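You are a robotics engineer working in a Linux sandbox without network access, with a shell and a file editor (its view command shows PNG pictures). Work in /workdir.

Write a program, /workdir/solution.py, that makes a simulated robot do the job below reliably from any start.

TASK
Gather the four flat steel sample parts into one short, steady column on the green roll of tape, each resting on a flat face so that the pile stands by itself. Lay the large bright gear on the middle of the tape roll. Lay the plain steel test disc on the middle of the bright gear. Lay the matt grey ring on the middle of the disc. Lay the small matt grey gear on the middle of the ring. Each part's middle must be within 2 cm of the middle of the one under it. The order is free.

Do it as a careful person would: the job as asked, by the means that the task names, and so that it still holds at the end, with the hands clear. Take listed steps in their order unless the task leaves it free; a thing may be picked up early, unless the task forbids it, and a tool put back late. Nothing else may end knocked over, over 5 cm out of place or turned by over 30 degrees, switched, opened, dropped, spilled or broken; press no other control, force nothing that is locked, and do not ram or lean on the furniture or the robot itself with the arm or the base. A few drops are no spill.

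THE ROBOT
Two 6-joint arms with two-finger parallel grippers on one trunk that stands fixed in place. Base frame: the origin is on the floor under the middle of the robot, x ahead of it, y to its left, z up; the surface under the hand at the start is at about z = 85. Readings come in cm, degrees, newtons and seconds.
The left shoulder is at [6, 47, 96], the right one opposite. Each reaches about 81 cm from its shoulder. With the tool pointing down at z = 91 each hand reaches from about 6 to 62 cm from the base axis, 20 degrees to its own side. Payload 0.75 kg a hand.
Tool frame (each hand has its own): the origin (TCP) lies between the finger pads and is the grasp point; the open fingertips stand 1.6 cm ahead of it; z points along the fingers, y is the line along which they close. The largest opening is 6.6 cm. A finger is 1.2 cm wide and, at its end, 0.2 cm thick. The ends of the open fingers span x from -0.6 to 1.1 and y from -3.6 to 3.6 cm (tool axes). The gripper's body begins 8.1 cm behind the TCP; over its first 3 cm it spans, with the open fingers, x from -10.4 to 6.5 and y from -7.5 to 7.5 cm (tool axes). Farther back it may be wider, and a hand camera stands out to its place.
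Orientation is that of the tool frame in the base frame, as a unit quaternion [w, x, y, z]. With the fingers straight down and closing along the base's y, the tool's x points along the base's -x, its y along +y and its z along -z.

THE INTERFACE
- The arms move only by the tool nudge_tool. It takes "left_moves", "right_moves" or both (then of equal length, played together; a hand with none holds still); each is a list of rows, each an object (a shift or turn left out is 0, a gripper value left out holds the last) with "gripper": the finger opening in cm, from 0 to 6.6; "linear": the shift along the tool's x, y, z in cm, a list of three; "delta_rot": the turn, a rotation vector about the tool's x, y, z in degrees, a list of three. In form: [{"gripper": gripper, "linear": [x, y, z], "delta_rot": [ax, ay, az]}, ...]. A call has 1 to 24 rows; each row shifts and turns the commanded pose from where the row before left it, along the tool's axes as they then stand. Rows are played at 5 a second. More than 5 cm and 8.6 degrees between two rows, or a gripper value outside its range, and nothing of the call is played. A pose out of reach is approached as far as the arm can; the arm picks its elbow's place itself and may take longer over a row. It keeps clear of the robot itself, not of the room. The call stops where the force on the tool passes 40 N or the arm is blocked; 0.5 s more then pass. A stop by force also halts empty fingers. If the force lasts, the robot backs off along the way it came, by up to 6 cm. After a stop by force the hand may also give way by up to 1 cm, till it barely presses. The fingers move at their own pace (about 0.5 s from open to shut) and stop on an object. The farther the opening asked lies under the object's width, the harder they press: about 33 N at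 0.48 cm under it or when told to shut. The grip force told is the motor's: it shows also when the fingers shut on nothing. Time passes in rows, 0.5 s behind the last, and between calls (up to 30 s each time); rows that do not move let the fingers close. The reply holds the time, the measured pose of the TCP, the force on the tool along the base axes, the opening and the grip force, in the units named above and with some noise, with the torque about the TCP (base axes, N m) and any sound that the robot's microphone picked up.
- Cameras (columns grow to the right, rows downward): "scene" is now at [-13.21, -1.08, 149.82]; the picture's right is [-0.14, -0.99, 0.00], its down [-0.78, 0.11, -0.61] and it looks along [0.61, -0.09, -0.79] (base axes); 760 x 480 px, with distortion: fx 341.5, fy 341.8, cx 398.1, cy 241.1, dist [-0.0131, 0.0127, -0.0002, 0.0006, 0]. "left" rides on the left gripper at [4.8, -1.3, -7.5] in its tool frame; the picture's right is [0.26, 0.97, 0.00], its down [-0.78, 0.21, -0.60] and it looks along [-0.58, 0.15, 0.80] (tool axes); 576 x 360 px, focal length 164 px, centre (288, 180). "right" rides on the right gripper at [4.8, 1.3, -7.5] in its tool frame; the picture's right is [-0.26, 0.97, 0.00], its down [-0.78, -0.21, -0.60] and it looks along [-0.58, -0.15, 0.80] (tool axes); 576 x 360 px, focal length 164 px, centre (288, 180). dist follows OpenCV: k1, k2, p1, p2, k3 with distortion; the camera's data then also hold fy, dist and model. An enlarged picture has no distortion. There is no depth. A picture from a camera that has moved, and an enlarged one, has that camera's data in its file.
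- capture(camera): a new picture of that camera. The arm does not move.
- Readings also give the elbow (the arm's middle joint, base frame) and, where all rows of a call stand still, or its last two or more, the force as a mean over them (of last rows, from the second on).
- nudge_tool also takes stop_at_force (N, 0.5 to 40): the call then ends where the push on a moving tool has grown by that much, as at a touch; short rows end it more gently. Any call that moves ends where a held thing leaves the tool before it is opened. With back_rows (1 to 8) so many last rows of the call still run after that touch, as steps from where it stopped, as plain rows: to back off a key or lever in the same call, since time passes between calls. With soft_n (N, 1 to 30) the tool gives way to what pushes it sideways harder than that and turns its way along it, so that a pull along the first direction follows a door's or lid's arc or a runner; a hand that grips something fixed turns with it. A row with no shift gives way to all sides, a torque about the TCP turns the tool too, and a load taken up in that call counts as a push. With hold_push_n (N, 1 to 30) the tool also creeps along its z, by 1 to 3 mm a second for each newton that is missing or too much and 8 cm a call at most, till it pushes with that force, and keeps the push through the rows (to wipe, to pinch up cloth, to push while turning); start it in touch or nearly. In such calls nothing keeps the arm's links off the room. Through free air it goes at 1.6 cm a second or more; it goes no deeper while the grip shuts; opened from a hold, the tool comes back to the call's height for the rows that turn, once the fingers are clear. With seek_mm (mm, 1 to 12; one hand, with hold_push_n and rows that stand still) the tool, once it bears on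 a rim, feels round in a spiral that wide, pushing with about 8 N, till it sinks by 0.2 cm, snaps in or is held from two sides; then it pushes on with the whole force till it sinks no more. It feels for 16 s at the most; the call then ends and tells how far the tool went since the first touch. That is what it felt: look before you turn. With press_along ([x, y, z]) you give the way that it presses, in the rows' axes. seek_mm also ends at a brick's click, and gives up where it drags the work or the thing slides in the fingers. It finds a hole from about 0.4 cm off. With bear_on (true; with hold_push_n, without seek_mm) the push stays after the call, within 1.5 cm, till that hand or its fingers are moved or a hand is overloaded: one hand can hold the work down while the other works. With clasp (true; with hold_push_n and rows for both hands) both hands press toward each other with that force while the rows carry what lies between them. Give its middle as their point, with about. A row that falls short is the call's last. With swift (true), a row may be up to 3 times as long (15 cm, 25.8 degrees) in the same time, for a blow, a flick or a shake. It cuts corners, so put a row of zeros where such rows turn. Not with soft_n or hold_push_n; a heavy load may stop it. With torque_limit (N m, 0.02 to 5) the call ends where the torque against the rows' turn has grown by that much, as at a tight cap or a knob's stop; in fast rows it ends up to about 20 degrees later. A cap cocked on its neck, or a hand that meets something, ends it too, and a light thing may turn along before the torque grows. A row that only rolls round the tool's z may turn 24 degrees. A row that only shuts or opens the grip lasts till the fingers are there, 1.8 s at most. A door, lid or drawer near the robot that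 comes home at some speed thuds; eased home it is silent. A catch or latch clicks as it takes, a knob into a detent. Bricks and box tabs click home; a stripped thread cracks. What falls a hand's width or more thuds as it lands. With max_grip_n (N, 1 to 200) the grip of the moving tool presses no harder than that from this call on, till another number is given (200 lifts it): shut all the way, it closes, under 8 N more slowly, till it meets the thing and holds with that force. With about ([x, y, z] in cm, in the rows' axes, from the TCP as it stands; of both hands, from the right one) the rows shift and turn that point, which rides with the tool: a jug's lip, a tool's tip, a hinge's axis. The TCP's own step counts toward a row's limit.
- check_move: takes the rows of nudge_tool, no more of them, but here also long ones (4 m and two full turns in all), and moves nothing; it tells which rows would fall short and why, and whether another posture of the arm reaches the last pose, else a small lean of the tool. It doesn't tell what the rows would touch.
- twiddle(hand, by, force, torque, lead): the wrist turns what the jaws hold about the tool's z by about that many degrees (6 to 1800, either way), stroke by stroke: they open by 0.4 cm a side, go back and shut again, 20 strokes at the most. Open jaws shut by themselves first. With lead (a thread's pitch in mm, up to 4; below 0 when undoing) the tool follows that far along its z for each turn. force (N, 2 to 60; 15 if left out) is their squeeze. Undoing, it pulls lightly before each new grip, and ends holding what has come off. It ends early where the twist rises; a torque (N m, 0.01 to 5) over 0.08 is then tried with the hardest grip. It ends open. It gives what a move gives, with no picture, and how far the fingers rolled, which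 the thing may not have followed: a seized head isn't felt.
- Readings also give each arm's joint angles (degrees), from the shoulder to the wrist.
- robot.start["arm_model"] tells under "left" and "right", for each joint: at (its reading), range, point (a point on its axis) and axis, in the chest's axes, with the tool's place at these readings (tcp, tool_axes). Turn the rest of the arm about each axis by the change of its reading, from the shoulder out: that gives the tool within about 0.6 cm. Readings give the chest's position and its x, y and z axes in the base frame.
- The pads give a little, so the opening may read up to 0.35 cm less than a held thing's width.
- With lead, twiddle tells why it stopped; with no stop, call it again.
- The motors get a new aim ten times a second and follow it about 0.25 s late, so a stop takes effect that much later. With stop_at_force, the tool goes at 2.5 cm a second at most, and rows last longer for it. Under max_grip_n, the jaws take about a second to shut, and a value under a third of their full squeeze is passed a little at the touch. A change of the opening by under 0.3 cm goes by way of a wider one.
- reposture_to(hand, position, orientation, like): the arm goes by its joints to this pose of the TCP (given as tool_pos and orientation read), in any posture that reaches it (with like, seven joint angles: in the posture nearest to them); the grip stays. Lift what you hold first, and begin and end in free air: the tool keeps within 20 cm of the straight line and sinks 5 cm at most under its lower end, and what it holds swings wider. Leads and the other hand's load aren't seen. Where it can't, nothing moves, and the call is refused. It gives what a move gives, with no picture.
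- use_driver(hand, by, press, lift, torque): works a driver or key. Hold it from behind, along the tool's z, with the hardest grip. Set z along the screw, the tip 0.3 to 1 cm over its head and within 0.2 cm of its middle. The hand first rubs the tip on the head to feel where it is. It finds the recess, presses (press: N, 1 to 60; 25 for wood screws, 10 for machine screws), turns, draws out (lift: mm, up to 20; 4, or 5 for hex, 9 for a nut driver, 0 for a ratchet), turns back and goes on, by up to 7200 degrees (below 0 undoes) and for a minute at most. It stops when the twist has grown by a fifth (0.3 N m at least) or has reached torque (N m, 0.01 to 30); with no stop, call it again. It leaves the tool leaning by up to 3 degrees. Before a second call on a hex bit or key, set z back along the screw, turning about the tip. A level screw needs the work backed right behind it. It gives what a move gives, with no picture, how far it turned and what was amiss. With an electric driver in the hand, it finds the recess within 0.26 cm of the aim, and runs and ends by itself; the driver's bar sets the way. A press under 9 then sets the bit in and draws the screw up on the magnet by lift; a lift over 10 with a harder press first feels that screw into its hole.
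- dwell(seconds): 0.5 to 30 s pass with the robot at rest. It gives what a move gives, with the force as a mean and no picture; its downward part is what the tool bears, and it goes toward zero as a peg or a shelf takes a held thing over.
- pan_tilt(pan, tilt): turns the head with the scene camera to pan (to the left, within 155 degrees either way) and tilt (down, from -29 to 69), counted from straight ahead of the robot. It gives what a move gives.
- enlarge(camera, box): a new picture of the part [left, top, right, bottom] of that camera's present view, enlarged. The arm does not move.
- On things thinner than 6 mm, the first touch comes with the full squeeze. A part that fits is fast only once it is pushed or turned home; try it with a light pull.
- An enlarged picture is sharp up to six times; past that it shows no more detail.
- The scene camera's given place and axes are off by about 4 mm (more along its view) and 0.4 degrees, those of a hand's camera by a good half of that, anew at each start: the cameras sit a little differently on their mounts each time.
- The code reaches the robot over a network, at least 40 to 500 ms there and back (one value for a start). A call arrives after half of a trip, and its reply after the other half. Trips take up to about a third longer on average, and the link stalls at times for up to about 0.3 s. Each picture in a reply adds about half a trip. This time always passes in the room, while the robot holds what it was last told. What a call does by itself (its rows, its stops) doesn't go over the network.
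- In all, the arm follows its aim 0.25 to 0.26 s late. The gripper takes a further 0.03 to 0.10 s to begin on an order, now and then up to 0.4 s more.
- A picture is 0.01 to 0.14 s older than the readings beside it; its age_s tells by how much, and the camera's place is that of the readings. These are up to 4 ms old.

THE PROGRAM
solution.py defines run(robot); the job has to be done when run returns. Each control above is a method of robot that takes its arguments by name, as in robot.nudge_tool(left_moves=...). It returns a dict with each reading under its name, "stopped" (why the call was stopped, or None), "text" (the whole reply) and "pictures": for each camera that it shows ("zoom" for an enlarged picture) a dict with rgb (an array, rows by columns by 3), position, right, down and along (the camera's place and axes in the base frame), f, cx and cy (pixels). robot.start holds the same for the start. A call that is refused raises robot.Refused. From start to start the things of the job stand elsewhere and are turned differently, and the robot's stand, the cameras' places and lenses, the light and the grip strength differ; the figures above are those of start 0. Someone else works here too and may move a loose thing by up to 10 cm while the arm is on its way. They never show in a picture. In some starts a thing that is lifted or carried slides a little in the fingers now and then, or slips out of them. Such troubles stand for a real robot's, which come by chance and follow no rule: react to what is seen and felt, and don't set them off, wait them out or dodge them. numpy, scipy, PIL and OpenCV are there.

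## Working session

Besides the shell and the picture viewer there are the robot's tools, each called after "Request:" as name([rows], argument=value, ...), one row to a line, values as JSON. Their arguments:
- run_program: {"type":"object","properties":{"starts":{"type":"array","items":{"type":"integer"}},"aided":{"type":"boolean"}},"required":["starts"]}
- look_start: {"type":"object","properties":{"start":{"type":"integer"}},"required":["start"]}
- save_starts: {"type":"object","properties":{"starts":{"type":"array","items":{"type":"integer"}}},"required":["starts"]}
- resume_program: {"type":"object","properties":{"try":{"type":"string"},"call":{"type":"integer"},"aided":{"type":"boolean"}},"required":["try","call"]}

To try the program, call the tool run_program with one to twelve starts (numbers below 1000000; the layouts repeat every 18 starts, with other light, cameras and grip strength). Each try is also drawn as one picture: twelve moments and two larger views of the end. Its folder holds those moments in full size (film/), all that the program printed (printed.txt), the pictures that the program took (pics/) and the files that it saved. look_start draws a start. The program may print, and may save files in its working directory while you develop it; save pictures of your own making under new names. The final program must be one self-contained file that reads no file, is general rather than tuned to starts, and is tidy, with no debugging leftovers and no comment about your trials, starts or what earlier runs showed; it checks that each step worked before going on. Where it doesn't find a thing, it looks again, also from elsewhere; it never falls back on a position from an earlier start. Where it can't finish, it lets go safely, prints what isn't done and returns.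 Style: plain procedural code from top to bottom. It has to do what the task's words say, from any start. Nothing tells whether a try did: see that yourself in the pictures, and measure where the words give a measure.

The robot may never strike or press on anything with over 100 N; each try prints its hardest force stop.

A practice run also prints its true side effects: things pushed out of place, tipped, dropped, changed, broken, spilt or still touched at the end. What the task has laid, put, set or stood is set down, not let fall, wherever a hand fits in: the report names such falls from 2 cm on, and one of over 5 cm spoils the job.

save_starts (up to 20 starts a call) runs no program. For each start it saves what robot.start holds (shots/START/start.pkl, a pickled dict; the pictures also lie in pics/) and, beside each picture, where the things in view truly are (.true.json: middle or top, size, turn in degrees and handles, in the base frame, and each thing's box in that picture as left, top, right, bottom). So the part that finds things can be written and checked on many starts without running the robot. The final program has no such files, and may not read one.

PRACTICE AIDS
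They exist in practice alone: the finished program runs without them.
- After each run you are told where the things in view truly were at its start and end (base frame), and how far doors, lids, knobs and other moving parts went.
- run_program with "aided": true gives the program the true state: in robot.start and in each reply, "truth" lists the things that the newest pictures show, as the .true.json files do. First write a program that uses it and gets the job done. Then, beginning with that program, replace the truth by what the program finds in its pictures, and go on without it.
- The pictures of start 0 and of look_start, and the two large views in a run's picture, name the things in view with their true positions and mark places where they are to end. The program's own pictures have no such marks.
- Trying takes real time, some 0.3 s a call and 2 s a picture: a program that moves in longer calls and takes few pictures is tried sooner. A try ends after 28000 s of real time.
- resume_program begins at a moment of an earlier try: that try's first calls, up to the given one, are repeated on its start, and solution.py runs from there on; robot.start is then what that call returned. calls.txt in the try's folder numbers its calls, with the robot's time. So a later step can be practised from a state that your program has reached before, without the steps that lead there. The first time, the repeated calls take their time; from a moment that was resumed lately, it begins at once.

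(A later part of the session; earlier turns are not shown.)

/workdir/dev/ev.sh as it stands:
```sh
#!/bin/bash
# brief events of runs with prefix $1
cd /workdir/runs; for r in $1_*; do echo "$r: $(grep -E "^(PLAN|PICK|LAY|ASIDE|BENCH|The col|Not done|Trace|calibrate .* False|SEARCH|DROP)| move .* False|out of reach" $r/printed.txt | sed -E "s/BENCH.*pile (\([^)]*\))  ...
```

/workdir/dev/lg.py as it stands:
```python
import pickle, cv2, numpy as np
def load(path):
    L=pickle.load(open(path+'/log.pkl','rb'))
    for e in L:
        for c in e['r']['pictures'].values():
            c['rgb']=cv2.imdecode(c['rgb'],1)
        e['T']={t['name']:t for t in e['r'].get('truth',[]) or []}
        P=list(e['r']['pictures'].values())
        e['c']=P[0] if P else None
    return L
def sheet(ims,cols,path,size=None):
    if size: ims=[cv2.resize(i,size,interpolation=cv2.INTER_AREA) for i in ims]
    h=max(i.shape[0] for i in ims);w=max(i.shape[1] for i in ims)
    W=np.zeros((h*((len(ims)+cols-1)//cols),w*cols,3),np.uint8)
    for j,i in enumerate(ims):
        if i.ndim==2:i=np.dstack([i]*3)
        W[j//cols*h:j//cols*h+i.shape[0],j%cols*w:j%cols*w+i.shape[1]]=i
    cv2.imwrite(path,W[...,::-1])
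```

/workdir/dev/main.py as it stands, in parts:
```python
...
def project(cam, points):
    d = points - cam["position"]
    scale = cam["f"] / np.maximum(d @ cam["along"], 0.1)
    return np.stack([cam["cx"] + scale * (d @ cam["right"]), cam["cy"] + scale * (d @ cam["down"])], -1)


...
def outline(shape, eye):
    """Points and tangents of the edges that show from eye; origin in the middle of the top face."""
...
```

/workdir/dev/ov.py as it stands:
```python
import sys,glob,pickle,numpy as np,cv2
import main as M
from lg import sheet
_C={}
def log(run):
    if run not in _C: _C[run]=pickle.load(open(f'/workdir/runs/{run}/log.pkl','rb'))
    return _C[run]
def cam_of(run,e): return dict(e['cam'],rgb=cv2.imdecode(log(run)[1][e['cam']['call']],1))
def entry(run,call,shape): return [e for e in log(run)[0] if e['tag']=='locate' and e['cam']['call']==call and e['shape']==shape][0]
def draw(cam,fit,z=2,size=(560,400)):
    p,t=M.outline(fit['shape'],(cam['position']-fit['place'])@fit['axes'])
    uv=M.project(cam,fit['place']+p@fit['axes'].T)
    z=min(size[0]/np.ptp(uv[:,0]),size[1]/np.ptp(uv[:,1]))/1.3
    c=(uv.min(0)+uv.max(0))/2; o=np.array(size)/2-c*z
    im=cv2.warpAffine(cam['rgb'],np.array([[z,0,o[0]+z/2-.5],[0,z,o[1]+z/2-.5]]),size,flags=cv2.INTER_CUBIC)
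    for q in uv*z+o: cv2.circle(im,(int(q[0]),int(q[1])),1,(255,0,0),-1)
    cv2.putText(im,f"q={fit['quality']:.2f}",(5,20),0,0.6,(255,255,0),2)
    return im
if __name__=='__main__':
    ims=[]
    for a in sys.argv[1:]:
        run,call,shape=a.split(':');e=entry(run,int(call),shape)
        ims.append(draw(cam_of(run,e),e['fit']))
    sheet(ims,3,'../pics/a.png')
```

Request:
run_program(starts=[60,62,64,68], aided=true)

```text
start 60: the program ran to its end; ended at 665 s after 350 calls; force stops 0; side effects: none; picture: runs/029_start60/film.png
truly, at the start (base frame, cm): bright gear middle [40.6, -31.4, 85.5], turned -102.0 degrees; insulating tape middle [45.0, -6.0, 85.9], turned -90.0 degrees; test disc middle [35.2, -21.6, 85.2], turned -68.0 degrees; matt ring middle [46.1, 1.8, 85.6], turned 63.0 degrees; matt gear middle [34.6, -1.8, 85.5], turned 148.0 degrees; finished parts tray middle [56.3, 11.0, 86.1], turned -90.0 degrees; nut middle [55.0, -16.0, 85.4], turned -90.0 degrees; test disc tray middle [58.5, -41.0, 85.9], turned -90.0 degrees
truly, at the end (base frame, cm): bright gear middle [44.7, -5.7, 87.4], turned -14.0 degrees; insulating tape middle [44.7, -5.8, 85.9], turned -88.0 degrees; test disc middle [44.6, -5.5, 88.1], turned -61.0 degrees; matt ring middle [44.6, -5.6, 89.0], turned 65.0 degrees; matt gear middle [44.6, -5.5, 90.1], turned 155.0 degrees; raw parts tray middle [56.6, 40.4, 86.1], turned -90.0 degrees; test disc tray middle [58.5, -41.0, 85.9], turned -90.0 degrees; nail brush middle [55.0, 62.0, 86.7], turned -10.0 degrees; reject tray middle [58.0, -65.0, 86.5], turned -90.0 degrees; nut middle [55.0, -16.0, 85.4], turned -90.0 degrees; finished parts tray middle [57.1, 14.7, 86.1], turned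 -98.0 degrees; stop button middle [78.4, -41.5, 92.5], slid to -0.0 (shut 0.0, open 0.4); zero count button middle [78.4, -48.5, 92.5], slid to -0.0 (shut 0.0, open 0.4); start button middle [78.4, -34.5, 92.5], slid to -0.0 (shut 0.0, open 0.4); cell lamp switch middle [78.2, -55.5, 92.7], turned to 90.0 degrees (shut 0.0, open 90.0); rubber stamp middle [58.0, -80.0, 88.9], turned -82.0 degrees
truly, parts that move: stop button slides from 0 (shut) to 4 (open) mm: -0 at the start, -0 to -0 on the way, -0 at the end; zero count button slides from 0 (shut) to 4 (open) mm: -0 at the start, -0 to -0 on the way, -0 at the end; start button slides from 0 (shut) to 4 (open) mm: -0 at the start, -0 to -0 on the way, -0 at the end; cell lamp switch turns from 0 (shut) to 90 (open) degrees: 90 at the start, 90 to 90 on the way, 90 at the end; main switch turns from 0 (shut) to 90 (open) degrees: 90 at the start, 90 to 90 on the way, 90 at the end; reset button slides from 0 (shut) to 4 (open) mm: -0 at the start, -0 to -0 on the way, -0 at the end; time dial turns from 0 (shut) to 135 (open) degrees: 45 at the start, 45 to 45 on the way, 45 at the end
                                                                                                                                                                                                                                                                                                                                                                                                                                                                                                                                                                                                                                                                                                                                                                                                                                                                                                                                                                                                                                                                                                                                                                                                                                                                                   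                                                                                                                                                                                                                                                                                                                                                                                                                                                                                                                                                                                                                                                                                                                                                                                                                                                                                                                                                                                                                                                                                                                                                                                                                                                                                                               .

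start 62: the program ran to its end; ended at 565 s after 293 calls; force stops 0; side effects: none; picture: runs/029_start62/film.png
truly, at the start (base frame, cm): bright gear middle [36.8, -30.2, 85.5], turned 179.0 degrees; insulating tape middle [45.0, -1.0, 85.9], turned -90.0 degrees; test disc middle [34.7, -2.7, 85.2], turned 3.0 degrees; matt ring middle [28.9, 6.0, 85.6], turned -93.0 degrees; matt gear middle [31.5, 16.1, 85.5], turned -179.0 degrees; nut middle [55.0, -11.0, 85.4], turned -90.0 degrees; finished parts tray middle [56.3, 16.0, 86.1], turned -90.0 degrees; test disc tray middle [58.5, -36.0, 85.9], turned -90.0 degrees
truly, at the end (base frame, cm): bright gear middle [44.2, -0.4, 87.4], turned 153.0 degrees; insulating tape middle [44.6, -0.8, 85.9], turned -90.0 degrees; test disc middle [49.6, -2.4, 85.2], turned -4.0 degrees; matt ring middle [28.9, 6.0, 85.6], turned -93.0 degrees; matt gear middle [31.5, 16.1, 85.5], turned -179.0 degrees; raw parts tray middle [56.5, 45.0, 86.1], turned -90.0 degrees; test disc tray middle [58.5, -36.0, 85.9], turned -90.0 degrees; reject tray middle [58.0, -60.0, 86.5], turned -90.0 degrees; nail brush middle [55.0, 67.0, 86.7], turned -10.0 degrees; finished parts tray middle [56.3, 16.0, 86.1], turned -90.0 degrees; rubber stamp middle [58.0, -75.0, 88.9], turned -82.0 degrees; nut middle [55.0, -11.0, 85.4], turned -90.0 degrees; zero count button middle [78.3, -43.5, 92.5], slid to -0.0 (shut 0.0, open 0.4); cell lamp switch middle [78.2, -50.5, 92.7], turned to 90.0 degrees (shut 0.0, open 90.0); stop button middle [78.3, -36.5, 92.5], slid to -0.0 (shut 0.0, open 0.4); start button middle [78.3, -29.5, 92.5], slid to -0.0 (shut 0.0, open 0.4)
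truly, parts that move: pressure knob turns from 0 (shut) to 320 (open) degrees: 240 at the start, 240 to 240 on the way, 240 at the end; zero count button slides from 0 (shut) to 4 (open) mm: -0 at the start, -0 to -0 on the way, -0 at the end; cell lamp switch turns from 0 (shut) to 90 (open) degrees: 90 at the start, 90 to 90 on the way, 90 at the end; stop button slides from 0 (shut) to 4 (open) mm: -0 at the start, -0 to -0 on the way, -0 at the end; start button slides from 0 (shut) to 4 (open) mm: -0 at the start, -0 to -0 on the way, -0 at the end; reset button slides from 0 (shut) to 4 (open) mm: -0 at the start, -0 to -0 on the way, -0 at the end; top tool cabinet drawer slides from 0 (shut) to 375 (open) mm: 0 at the start, 0 to 0 on the way, 0 at the end; main switch turns from 0 (shut) to 90 (open) degrees: 90 at the start, 90 to 90 on the way, 90 at the end
                                                                                                                                                                                                                                                                                                                                                                                                                                                                                                                                                                                                                                                                                                                                                                                                                                                                                                                                                                                                                                                                                                                                                                                                                                                                                                                                                                                                                                                                                                                                                                            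                                                                                                                                                                                                                                                                                                                                                                                                                                                                                                                                                                                                                                                                                                                                                                                                                                                                                                                                                                                                                      .

start 64: the program ran to its end; ended at 731 s after 413 calls; force stops 0; side effects: none; picture: runs/029_start64/film.png
truly, at the start (base frame, cm): bright gear middle [42.5, -8.8, 85.5], turned -140.0 degrees; insulating tape middle [45.0, -1.0, 85.9], turned -90.0 degrees; test disc middle [30.4, -12.9, 85.2], turned 107.0 degrees; matt ring middle [33.7, 26.5, 85.6], turned 109.0 degrees; matt gear middle [42.3, 9.2, 85.5], turned -42.0 degrees; finished parts tray middle [56.3, 16.0, 86.1], turned -90.0 degrees; nut middle [55.0, -11.0, 85.4], turned -90.0 degrees; raw parts tray middle [56.5, 45.0, 86.1], turned -90.0 degrees
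truly, at the end (base frame, cm): bright gear middle [44.0, -0.7, 87.4], turned 130.0 degrees; insulating tape middle [44.1, -0.7, 85.9], turned -90.0 degrees; test disc middle [44.1, -0.7, 88.1], turned 54.0 degrees; matt ring middle [43.9, -0.6, 89.0], turned 136.0 degrees; matt gear middle [44.0, -0.7, 90.1], turned -45.0 degrees; raw parts tray middle [56.5, 45.0, 86.1], turned -90.0 degrees; test disc tray middle [58.5, -36.0, 85.9], turned -90.0 degrees; reject tray middle [58.0, -60.0, 86.5], turned -90.0 degrees; nail brush middle [55.0, 67.0, 86.7], turned -10.0 degrees; rubber stamp middle [58.0, -75.0, 88.9], turned -82.0 degrees; finished parts tray middle [57.4, 13.8, 86.1], turned -89.0 degrees; nut middle [55.0, -11.0, 85.4], turned -90.0 degrees; zero count button middle [78.4, -43.5, 92.5], slid to -0.0 (shut 0.0, open 0.4); cell lamp switch middle [78.2, -50.5, 92.7], turned to 90.0 degrees (shut 0.0, open 90.0); stop button middle [78.4, -36.5, 92.5], slid to -0.0 (shut 0.0, open 0.4); reset button middle [78.4, -57.5, 92.5], slid to -0.0 (shut 0.0, open 0.4)
truly, parts that move: pressure knob turns from 0 (shut) to 320 (open) degrees: 240 at the start, 240 to 240 on the way, 240 at the end; zero count button slides from 0 (shut) to 4 (open) mm: -0 at the start, -0 to -0 on the way, -0 at the end; cell lamp switch turns from 0 (shut) to 90 (open) degrees: 90 at the start, 90 to 90 on the way, 90 at the end; stop button slides from 0 (shut) to 4 (open) mm: -0 at the start, -0 to -0 on the way, -0 at the end; start button slides from 0 (shut) to 4 (open) mm: -0 at the start, -0 to -0 on the way, -0 at the end; reset button slides from 0 (shut) to 4 (open) mm: -0 at the start, -0 to -0 on the way, -0 at the end; top tool cabinet drawer slides from 0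 (shut) to 375 (open) mm: 0 at the start, 0 to 0 on the way, 0 at the end; main switch turns from 0 (shut) to 90 (open) degrees: 90 at the start, 90 to 90 on the way, 90 at the end
                                                                                                                                                                                                                                                                                                                                                                                                                                                                                                                                                                                                                                                                                                                                                                                                                                                                                                                                                                                                                                                                                                                                                                                                                                                                                                                                                                                                                                                                                                                                                                                                                                                                                                                                                                                                                                                                                                                                                                                                                                                                                                                                                                                                                                                                                                           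                                                                                                                                                                                                                                                                                       .

start 68: the program ran to its end; ended at 713 s after 378 calls; force stops 0; side effects: none; picture: runs/029_start68/film.png
truly, at the start (base frame, cm): bright gear middle [42.7, -10.2, 85.5], turned 38.0 degrees; insulating tape middle [45.0, -1.0, 85.9], turned -90.0 degrees; test disc middle [27.5, -15.8, 85.2], turned 163.0 degrees; matt ring middle [44.3, 16.9, 85.6], turned 162.0 degrees; matt gear middle [42.0, 6.6, 85.5], turned 58.0 degrees; nut middle [55.0, -11.0, 85.4], turned -90.0 degrees; finished parts tray middle [56.3, 16.0, 86.1], turned -90.0 degrees; test disc tray middle [58.5, -36.0, 85.9], turned -90.0 degrees
truly, at the end (base frame, cm): bright gear middle [44.5, -1.1, 87.4], turned 27.0 degrees; insulating tape middle [44.7, -0.9, 85.9], turned -90.0 degrees; test disc middle [44.7, -1.2, 88.1], turned 168.0 degrees; matt ring middle [44.9, -1.3, 89.0], turned -152.0 degrees; matt gear middle [44.9, -1.0, 90.1], turned 108.0 degrees; raw parts tray middle [56.6, 45.4, 86.1], turned -90.0 degrees; test disc tray middle [58.5, -36.0, 85.9], turned -90.0 degrees; reject tray middle [58.0, -60.0, 86.5], turned -90.0 degrees; nail brush middle [55.0, 67.0, 86.7], turned -10.0 degrees; finished parts tray middle [56.6, 20.0, 86.1], turned -93.0 degrees; rubber stamp middle [58.0, -75.0, 88.9], turned -82.0 degrees; zero count button middle [78.4, -43.5, 92.5], slid to -0.0 (shut 0.0, open 0.4); cell lamp switch middle [78.2, -50.5, 92.7], turned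 to 90.0 degrees (shut 0.0, open 90.0); nut middle [55.0, -11.0, 85.4], turned -90.0 degrees; stop button middle [78.4, -36.5, 92.5], slid to -0.0 (shut 0.0, open 0.4); reset button middle [78.4, -57.5, 92.5], slid to -0.0 (shut 0.0, open 0.4)
truly, parts that move: zero count button slides from 0 (shut) to 4 (open) mm: -0 at the start, -0 to -0 on the way, -0 at the end; stop button slides from 0 (shut) to 4 (open) mm: -0 at the start, -0 to -0 on the way, -0 at the end; reset button slides from 0 (shut) to 4 (open) mm: -0 at the start, -0 to -0 on the way, -0 at the end; start button slides from 0 (shut) to 4 (open) mm: -0 at the start, -0 to -0 on the way, -0 at the end; amplitude dial turns from 0 (shut) to 90 (open) degrees: 90 at the start, 90 to 90 on the way, 90 at the end; cell lamp switch turns from 0 (shut) to 90 (open) degrees: 90 at the start, 90 to 90 on the way, 90 at the end; pressure knob turns from 0 (shut) to 320 (open) degrees: 240 at the start, 240 to 240 on the way, 240 at the end; main switch turns from 0 (shut) to 90 (open) degrees: 90 at the start, 90 to 90 on the way, 90 at the end
                                                                                                                                                                                                                                                                                                                                                                                                                                                                                                                                                                                                                                                                                                                                                                                                                                                                                                                                                                                                                                                                                                                                                                                                                                                                                                                          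                                                                                                                                                                                                                                                                                                                                                                                                                                                                                                                                                                                                                                                                                                                                                                                                                                                                                                                                                                                                                                                                                                                                                                                                                                                                        .
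```

```bash
cd /workdir/dev; ./ev.sh 029
```

```text
029_start60: | [] m=1.88 gear right room 3.68 pick DROP on rim gear 3.7 -46 | [] m=1.87 SEARCH close 9 None SEARCH hand [48.9 -8.7 87.1] 39 1.17 gear right swing -60 lean 28 room 0.0 pick ASIDE [44.2 -26.1 86.3] | [] m=1.87 gear right swing 30 lean 28 room 3.32 pick laid | [1] m=1.57 disc right room 13.57 pick DROP on rim disc 4.4 60 STOP | [1] m=1.56 disc right room 12.24 pick laid | [1 2] m=1.32 ring right swing 10 lean 32 room 0.77 pick DROP on rim ring 4.6 68 | [1 2] m=1.33 SEARCH close 9 [51.1 1.2 87.3] 45 1.42 ring left swing 40 lean 36 room 0.13 PICK None | [1 2] m=1.33 SEARCH hand None SEARCH hand None SEARCH close 9 [46.9 -1.3 87.2] 36 1.44 ring right swing 20 lean 30 room 0.22 pick STOP | [1 2] m=1.32 ring right swing -30 lean 28 room 1.72 pick laid | [1 2 3] m=1.41 gear right room 2.1 pick DROP on rim gear 4.5 -33 | [1 2 3] m=1.45 ring right room 1.75 pick laid | [1 2 3] m=1.44 SEARCH close 9 [51.1 -8.0 87.3] 59 1.04 gear right swing -50 lean 34 room 0.14 pick ASIDE [43.5 -24.1 86.5] | [1 2 3] m=1.38 gear right swing 30 lean 28 room 6.87 pick laid | [1 2 3 4] m=1.28 The column stands on the tape. 
029_start62: | [] m=1.41 gear right room 13.53 pick DROP on rim gear 3.8 -58 | [] m=1.41 SEARCH close 9 None SEARCH hand [46.4 -4.4 87.2] 45 1.36 gear left swing 0 lean 38 room 0.21 pick ASIDE [29.1 -13.5 86.3] | [] m=1.40 gear right swing 30 lean 28 room 7.96 pick laid | [1] m=1.53 disc right room 3.55 pick DROP on rim disc 4.5 -18 | [1] m=1.59 SEARCH close 9 [52.7 3.9 87.1] 87 1.14 disc left swing -40 lean 42 room 0.29 PICK None | [1] m=1.60 SEARCH hand None SEARCH hand None SEARCH close 9 [52.7 3.9 87.1] 87 1.1 disc left swing -40 lean 42 room 0.25 PICK None | [1] m=1.60 SEARCH hand None SEARCH close 9 [52.7 3.9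 87.1] 87 1.16 disc left swing -40 lean 42 room 0.24 PICK None | [1] m=1.60 SEARCH close 9 [52.7 4.0 87.1] 89 1.05 disc left swing -50 lean 42 room 0.24 PICK None | [1] m=1.60 SEARCH hand None SEARCH hand None SEARCH close 9 [52.7 3.9 87.1] 87 1.11 disc left swing -40 lean 42 room 0.24 PICK None | [1] m=1.60 SEARCH hand None SEARCH close 9 [52.7 3.9 87.1] 86 1.12 disc left swing -40 lean 42 room 0.22 PICK None | [1] m=1.60 SEARCH close 9 [52.7 3.9 87.1] 87 1.14 disc left swing -40 lean 42 room 0.23 PICK None | [1] m=1.60 SEARCH hand None SEARCH hand None SEARCH close 9 [52.7 3.9 87.1] 87 1.18 disc left swing -40 lean 42 room 0.28 PICK None | [1] m=1.60 SEARCH hand None SEARCH close 9 [52.7 3.9 87.1] 87 1.07 disc left swing -40 lean 42 room 0.37 PICK None | [1] m=1.59 SEARCH close 9 [52.7 3.9 87.1] 87 1.13 disc left swing -40 lean 42 room 0.25 PICK None | [1] m=1.60 SEARCH hand None SEARCH hand None SEARCH close 9 [52.7 3.9 87.1] 87 1.13 disc left swing -40 lean 42 room 0.29 PICK None | [1] m=1.59 SEARCH hand None SEARCH close 9 [52.9 3.3 87.1] 92 1.16 Not done; still to be laid on the column: test disc matt ring matt gear 
029_start64: | [] m=1.82 gear right room 3.05 pick DROP on rim gear 3.5 -27 | [] m=1.80 SEARCH close 9 None SEARCH hand [48.9 -2.2 87.0] 38 1.11 gear left swing 20 lean 40 room 0.26 pick STOP | [] m=1.81 SEARCH close 9 None SEARCH hand None SEARCH hand [49.2 0.5 87.0] 35 1.03 gear left swing 50 lean 42 room 0.26 pick STOP | [] m=1.81 gear left swing 10 lean 28 room 1.08 pick laid | [1] m=1.46 disc right room 13.88 pick DROP on rim disc 4.4 -40 | [1] m=1.51 gear left swing 40 lean 32 room 1.23 pick laid | [1] m=1.49 SEARCH close 9 [48.5 -2.8 86.5] 29 1.37 disc left swing 10 lean 38 room 0.4 pick ASIDE [30.8 -11.8 85.2] | [1] m=1.50 disc right swing 30 lean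 28 room 10.53 pick laid | [1 2] m=1.39 ring left room 13.38 pick DROP on rim ring 4.5 20 | [1 2] m=1.38 disc right swing -30 lean 28 room 1.78 pick laid | [1 2] m=1.30 SEARCH close 9 [50.7 6.9 87.3] 45 1.44 ring left swing 40 lean 30 room 0.25 PICK None | [1 2] m=1.31 SEARCH hand [49.1 1.9 87.1] 31 1.19 ring right swing -30 lean 42 room 0.21 pick ASIDE [32.7 13.3 85.7] | [1 2] m=1.32 ring left swing -30 lean 28 room 3.58 PICK None | [1 2] m=1.32 ring left room 6.32 pick laid | [1 2 3] m=1.49 gear left room 3.93 pick DROP on rim gear 4.6 -9 STOP | [1 2 3] m=1.49 gear left room 3.94 pick laid | [1 2 3 4] m=1.34 The column stands on the tape. 
029_start68: | [] m=1.81 gear right room 3.99 pick DROP on rim gear 4.4 -31 | [] m=1.82 SEARCH close 9 None SEARCH hand None SEARCH hand None | [] m=1.86 SEARCH close 9 None SEARCH hand [49.4 -3.6 86.9] 33 1.01 gear left swing 10 lean 42 room 0.32 pick ASIDE [36.9 -11.7 86.2] | [] m=1.83 gear right swing 30 lean 28 room 2.17 PICK None | [] m=1.83 gear right swing -30 lean 28 room 4.64 pick laid | [1] m=1.65 disc right room 17.98 pick DROP on rim disc 4.5 -41 STOP | [1] m=1.65 disc right room 8.15 pick laid | [1 2] m=1.28 ring left swing 0 lean 30 room 1.18 pick DROP on rim ring 4.4 18 | [1 2] m=1.43 disc right swing 30 lean 28 room 1.22 PICK None | [1 2] m=1.44 disc right swing -20 lean 28 room 1.22 pick STOP LAY False | [1 2] m=1.47 disc right swing -10 lean 28 room 1.16 pick laid | [1 2] m=1.26 SEARCH close 9 [50.9 6.1 87.3] 45 1.44 ring left swing 40 lean 34 room 0.14 PICK None | [1 2] m=1.27 SEARCH hand [50.3 0.5 87.0] 26 1.08 ring right swing -30 lean 42 room 0.3 pick ASIDE [44.6 -27.9 85.5] | [1 2] m=1.25 ring right swing -30 lean 28 room 8.79 pick laid | [1 2 3] m=1.55 gear left swing 0 lean 30 room 2.47 pick DROP on rim gear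 4.6 70 | [1 2 3] m=1.56 gear left swing -50 lean 32 room 1.25 pick laid | [1 2 3 4] m=1.46 The column stands on the tape. 
```

```bash
cd /workdir/dev; cat > t24.py <<'EOF'
import sys,glob
from ov import *
for r in [r.split('/')[-1] for p in sys.argv[1:] for r in sorted(glob.glob(f'../runs/{p}_*'))]:
    last={};call=0
    try: L=log(r)[0]
    except Exception: continue
    for e in L:
        if 'truth' not in e: continue
        prev=call;call=e.get('call') or e['cam']['call']
        for n,t in e['truth'].items():
            if n in M.NAMES or 'tape' in n: continue
            c=np.array(t['centre'])
            if n in last and np.abs(c-last[n]).max()>0.25: print(r,n,'between',prev,call,last[n],c)
            last[n]=c
EOF
python3 t24.py 029; grep -nE "SEARCH close 9 \(" -B1 ../runs/029_start{60,64,68}/printed.txt | cut -c1-200; grep -nE "SEARCH" -B2 ../runs/029_start62/printed.txt | cut -c1-170 | sed -n 8,30p
```

```text
029_start60 finished parts tray between 165 177 [56.3 11.  86.1] [57.1 14.7 86.1]
029_start60 raw parts tray between 165 177 [56.5 40.  86.1] [56.6 40.4 86.1]
029_start64 finished parts tray between 280 292 [56.3 16.  86.1] [57.4 13.8 86.1]
029_start68 raw parts tray between 262 274 [56.5 45.  86.1] [56.6 45.4 86.1]
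029_start68 finished parts tray between 262 274 [56.3 16.  86.1] [56.6 20.  86.1]
../runs/029_start60/printed.txt-172-  #163 fit ring s=0.75 q=0.67 at [51.38  1.17 87.09] d=[ 5.5   2.06 -0.  ] tilt=[40.49  0.13] 
../runs/029_start60/printed.txt:173:SEARCH close 9 ([51.1, 1.2, 87.3], 45, 1.42)
--
../runs/029_start60/printed.txt-202-  #191 fit ring s=0.78 q=0.67 at [47.01 -1.33 87.09] d=[ 1.13 -0.44 -0.  ] tilt=[10.97 32.2 ] 
../runs/029_start60/printed.txt:203:SEARCH close 9 ([46.9, -1.3, 87.2], 36, 1.44)
--
../runs/029_start60/printed.txt-317-  #298 fit gear s=0.47 q=0.57 at [51.45 -8.08 86.89] d=[ 3.08 -0.79 -0.  ] tilt=[ 48.23 -10.36] 
../runs/029_start60/printed.txt:318:SEARCH close 9 ([51.1, -8.0, 87.3], 59, 1.04)
--
../runs/029_start64/printed.txt-187-  #176 fit disc s=0.70 q=0.67 at [48.45 -2.83 86.48] d=[ 0.67  0.2  -0.  ] tilt=[ 20.76 -18.73] 
../runs/029_start64/printed.txt:188:SEARCH close 9 ([48.5, -2.8, 86.5], 29, 1.37)
--
../runs/029_start64/printed.txt-295-  #278 fit ring s=0.76 q=0.67 at [50.96  6.94 87.09] d=[ 2.73  6.04 -0.  ] tilt=[40.28  0.09] 
../runs/029_start64/printed.txt:296:SEARCH close 9 ([50.7, 6.9, 87.3], 45, 1.44)
--
../runs/029_start68/printed.txt-266-  #260 fit ring s=0.74 q=0.70 at [51.12  6.12 87.09] d=[ 2.24  5.72 -0.  ] tilt=[40.27 -0.06] 
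../runs/029_start68/printed.txt:267:SEARCH close 9 ([50.9, 6.1, 87.3], 45, 1.44)
--
115-  #112 fit disc s=0.46 q=0.41 at [48.57 -2.48 85.5 ] d=[-0.99  0.76 -0.  ] tilt=[ 0. -0.] 
116-  #112 fit disc s=0.67 q=0.47 at [53.38  3.94 86.48] d=[ 3.82  7.18 -0.  ] tilt=[ 0.12 57.21] 
117:SEARCH close 9 ([52.7, 3.9, 87.1], 87, 1.14)
--
129-  #126 fit disc s=0.51 q=0.29 at [43.66  1.17 86.48] d=[-3.09  1.96  0.  ] tilt=[-30.4  -22.81] 
130-  #127 move left True to [40.   44.18 99.  ] err [ 0.28 -0.32  0.32] rot [-0.3 -0.  -0.7] elbow 125 w=6.58
131:SEARCH hand None
--
135-  #131 fit disc s=0.52 q=0.32 at [44.44 -1.64 86.48] d=[-2.31 -0.85 -0.  ] tilt=[-31.42 -17.47] 
136-  #132 move right True to [ 40.   -44.18  99.  ] err [0.08 0.13 0.21] rot [0.4 0.  0.3] elbow 123 w=6.61
137:SEARCH hand None
138-  #133 fit disc s=0.46 q=0.41 at [48.57 -2.48 85.5 ] d=[-0.99  0.76 -0.  ] tilt=[ 0. -0.] 
139-  #133 fit disc s=0.66 q=0.44 at [53.34  3.94 86.48] d=[ 3.78  7.18 -0.  ] tilt=[-0.05 57.22] 
140:SEARCH close 9 ([52.7, 3.9, 87.1], 87, 1.1)
--
152-  #147 fit disc s=0.52 q=0.30 at [47.83 -2.55 86.48] d=[ 1.08 -1.76 -0.  ] tilt=[0.03 5.16] 
153-  #148 move right True to [ 40.   -44.18  99.  ] err [ 0.25  0.14 -0.08] rot [ 0.3 -0.   0.1] elbow 123 w=6.61
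154:SEARCH hand None
155-  #149 fit disc s=0.46 q=0.40 at [48.57 -2.48 85.5 ] d=[-0.99  0.76 -0.  ] tilt=[ 0. -0.] 
156-  #149 fit disc s=0.67 q=0.49 at [53.36  3.92 86.48] d=[ 3.8   7.17 -0.  ] tilt=[ 0.46 57.22] 
157:SEARCH close 9 ([52.7, 3.9, 87.1], 87, 1.16)
--
```

```bash
cd /workdir/dev; sed -n 172,190p ../runs/029_start60/printed.txt | cut -c1-200; sed -n 118,137p ../runs/029_start62/printed.txt | cut -c1-200; cat > t25.py <<'EOF'
from ov import *
ims=[]
def ent(run,call,shape): return [e for e in log(run)[0] if e['tag']=='locate' and e['cam']['call']==call and e['shape']==shape]
def full(run,e,w=640):
    cam=cam_of(run,e);fit=e['fit'];im=cam['rgb'].copy()
    p,t=M.outline(fit['shape'],(cam['position']-fit['place'])@fit['axes'])
    for q in M.project(cam,fit['place']+p@fit['axes'].T): cv2.circle(im,(int(q[0]),int(q[1])),1,(255,0,0),-1)
    return cv2.resize(im,(w,400))
if __name__=='__main__':
  for a in sys.argv[1:]:
    run,call,shape=a.split(':');ims.append(full(run,ent(run,int(call),shape)[-1]))
  sheet(ims,2,'../pics/a.png')
EOF
python3 t25.py 029_start60:163:ring 029_start62:112:disc 029_start62:126:disc 029_start62:131:disc
```

```text
  #163 fit ring s=0.75 q=0.67 at [51.38  1.17 87.09] d=[ 5.5   2.06 -0.  ] tilt=[40.49  0.13] 
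SEARCH close 9 ([51.1, 1.2, 87.3], 45, 1.42)
PLAN ring ('left', 'swing', 40, 'lean', 36, 'room', 0.13)
  #164 move left True to [51.13  1.16 92.33] err [ 0.09 -0.07 -0.44] rot [-0.1  0.4 -0. ] elbow 56 w=6.61
  #165 fit ring s=0.56 q=0.39 at [51.37 -0.2  85.65] d=[ 0.24 -1.36 -1.68] tilt=[45.57  2.18] 
  #166 move left True to [50.82 -0.21 87.22] err [0.   0.03 0.03] rot [-0.2  0.3 -0.1] elbow 57 w=6.61
  #167 move left True to [50.82 -0.21 85.72] err [ 0.01 -0.13  0.6 ] rot [-0.5 -0.2 -0.2] elbow 58 w=6.61
  #168 move left True to [50.82 -0.21 84.62] err [ 0.5  -0.29  1.21] rot [-0.8 -1.4 -1.2] elbow 58 w=6.55
  #169 move left True to [50.82 -0.21 84.62] err [ 0.47 -0.16  1.06] rot [-0.1 -1.3 -1.2] elbow 58 w=6.62
  #170 move left True to [50.82 -0.21 84.62] err [ 0.45 -0.1   0.94] rot [ 0.4 -1.4 -1.5] elbow 58 w=6.58
  #171 move left True to [50.82 -0.21 84.62] err [0.37 0.06 0.86] rot [ 0.7 -1.  -1.3] elbow 58 w=6.61
  #172 t=332.6 left w=0.25 g=33.3 F=[1.5, -2.8, 8.4] []
PICK None
  #173 t=334.3 left w=6.59 g=0.1 F=[-5.9, 5.2, 5.5] []
  #174 move left True to [40.   44.18 99.  ] err [-0.26  0.03 -0.95] rot [0.  1.3 0.5] elbow 125 w=6.58
BENCH #180 tape [45.47 -5.76 86.9 ] pile (1, 2) m=1.33 top [0.12 0.09 1.5 ] edge 26.0 [(4, [35.2, -1.8], 0.65, 68)] 
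      TRUE it[44.8, -5.8, 85.9]/0 bg[44.7, -5.7, 87.4]/0 td[44.9, -5.7, 88.1]/0 mr[46.2, -1.7, 86.6]/37 mg[34.6, -1.8, 85.5]/0
  #181 move left True to [41.93 -0.78 99.88] err [-0.2  -0.08 -2.08] rot [1.6 1.4 0. ] elbow 66 w=6.58
  #182 fit tape s=0.69 q=0.56 at [44.84 -6.08 87.62] d=[-0.63 -0.32  0.72] tilt=[ 0.02 -0.06] it[44.8, -5.8, 85.9]/0 bg[44.7, -5.7, 87.4]/0 td[44.9, -5.7, 88.1]/0 mr[46.2, -1.7, 86.6]/37 mg[34.6, -1.8
PLAN disc ('left', 'swing', -40, 'lean', 42, 'room', 0.29)
  #113 move left True to [52.71  3.9  92.12] err [-0.05  0.11  0.2 ] rot [ 0.1 -0.   0.2] elbow 61 w=6.58
  #114 fit disc s=0.24 q=0.20 at [51.52  4.64 85.28] d=[-1.19  0.74 -1.85] tilt=[-4.83 56.98] 
PICK None
  #115 t=215.8 left w=6.58 g=0.0 F=[6.0, -3.6, 0.3] []
  #116 move left True to [40.   44.18 99.  ] err [ 0.14 -0.07  0.64] rot [-0.9 -0.8 -0.4] elbow 125 w=6.58
BENCH #122 tape [43.75 -0.79 86.9 ] pile (1,) m=1.60 top [-0.5   0.35  1.  ] edge 24.5 [(4, [30.8, 16.0], 0.66, 73), (3, [28.2, 6.0], 0.86)] 
      TRUE it[44.6, -0.8, 85.9]/0 bg[44.2, -0.4, 87.4]/0 td[49.6, -2.4, 85.2]/0 mr[28.9, 6.0, 85.6]/0 mg[31.5, 16.1, 85.5]/0
  #123 move left True to [39.47  4.35 99.38] err [-0.1  -0.15 -0.23] rot [-0.   0.2 -0.1] elbow 79 w=6.58
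  #124 fit tape s=0.87 q=0.79 at [44.74 -0.91 86.89] d=[ 0.98 -0.12 -0.01] tilt=[-0.6  -0.43] it[44.6, -0.8, 85.9]/0 bg[44.2, -0.4, 87.4]/0 td[49.6, -2.4, 85.2]/0 mr[28.9, 6.0, 85.6]/0 mg[31.5, 16.1, 
  #126 fit disc s=0.47 q=0.39 at [48.76 -2.35 85.5 ] d=[ 2.01 -1.56  0.  ] tilt=[-0.  0.] 
  #126 fit disc s=0.51 q=0.29 at [43.66  1.17 86.48] d=[-3.09  1.96  0.  ] tilt=[-30.4  -22.81] 
  #127 move left True to [40.   44.18 99.  ] err [ 0.28 -0.32  0.32] rot [-0.3 -0.  -0.7] elbow 125 w=6.58
SEARCH hand None
  #128 move right True to [39.39 -5.16 99.38] err [ 0.12 -0.11 -0.27] rot [-0.2  0.2 -0. ] elbow 75 w=6.61
  #129 fit tape s=0.79 q=0.82 at [45.14 -1.83 86.2 ] d=[ 1.39 -1.04 -0.7 ] tilt=[-0.1   0.04] it[44.6, -0.8, 85.9]/0 bg[44.2, -0.4, 87.4]/0 td[49.6, -2.4, 85.2]/0 mr[28.9, 6.0, 85.6]/0 mg[31.5, 16.1, 
  #131 fit disc s=0.41 q=0.29 at [48.77 -2.27 85.5 ] d=[ 2.02 -1.49 -0.  ] tilt=[0. 0.] 
  #131 fit disc s=0.52 q=0.32 at [44.44 -1.64 86.48] d=[-2.31 -0.85 -0.  ] tilt=[-31.42 -17.47] 
  #132 move right True to [ 40.   -44.18  99.  ] err [0.08 0.13 0.21] rot [0.4 0.  0.3] elbow 123 w=6.61
SEARCH hand None
```

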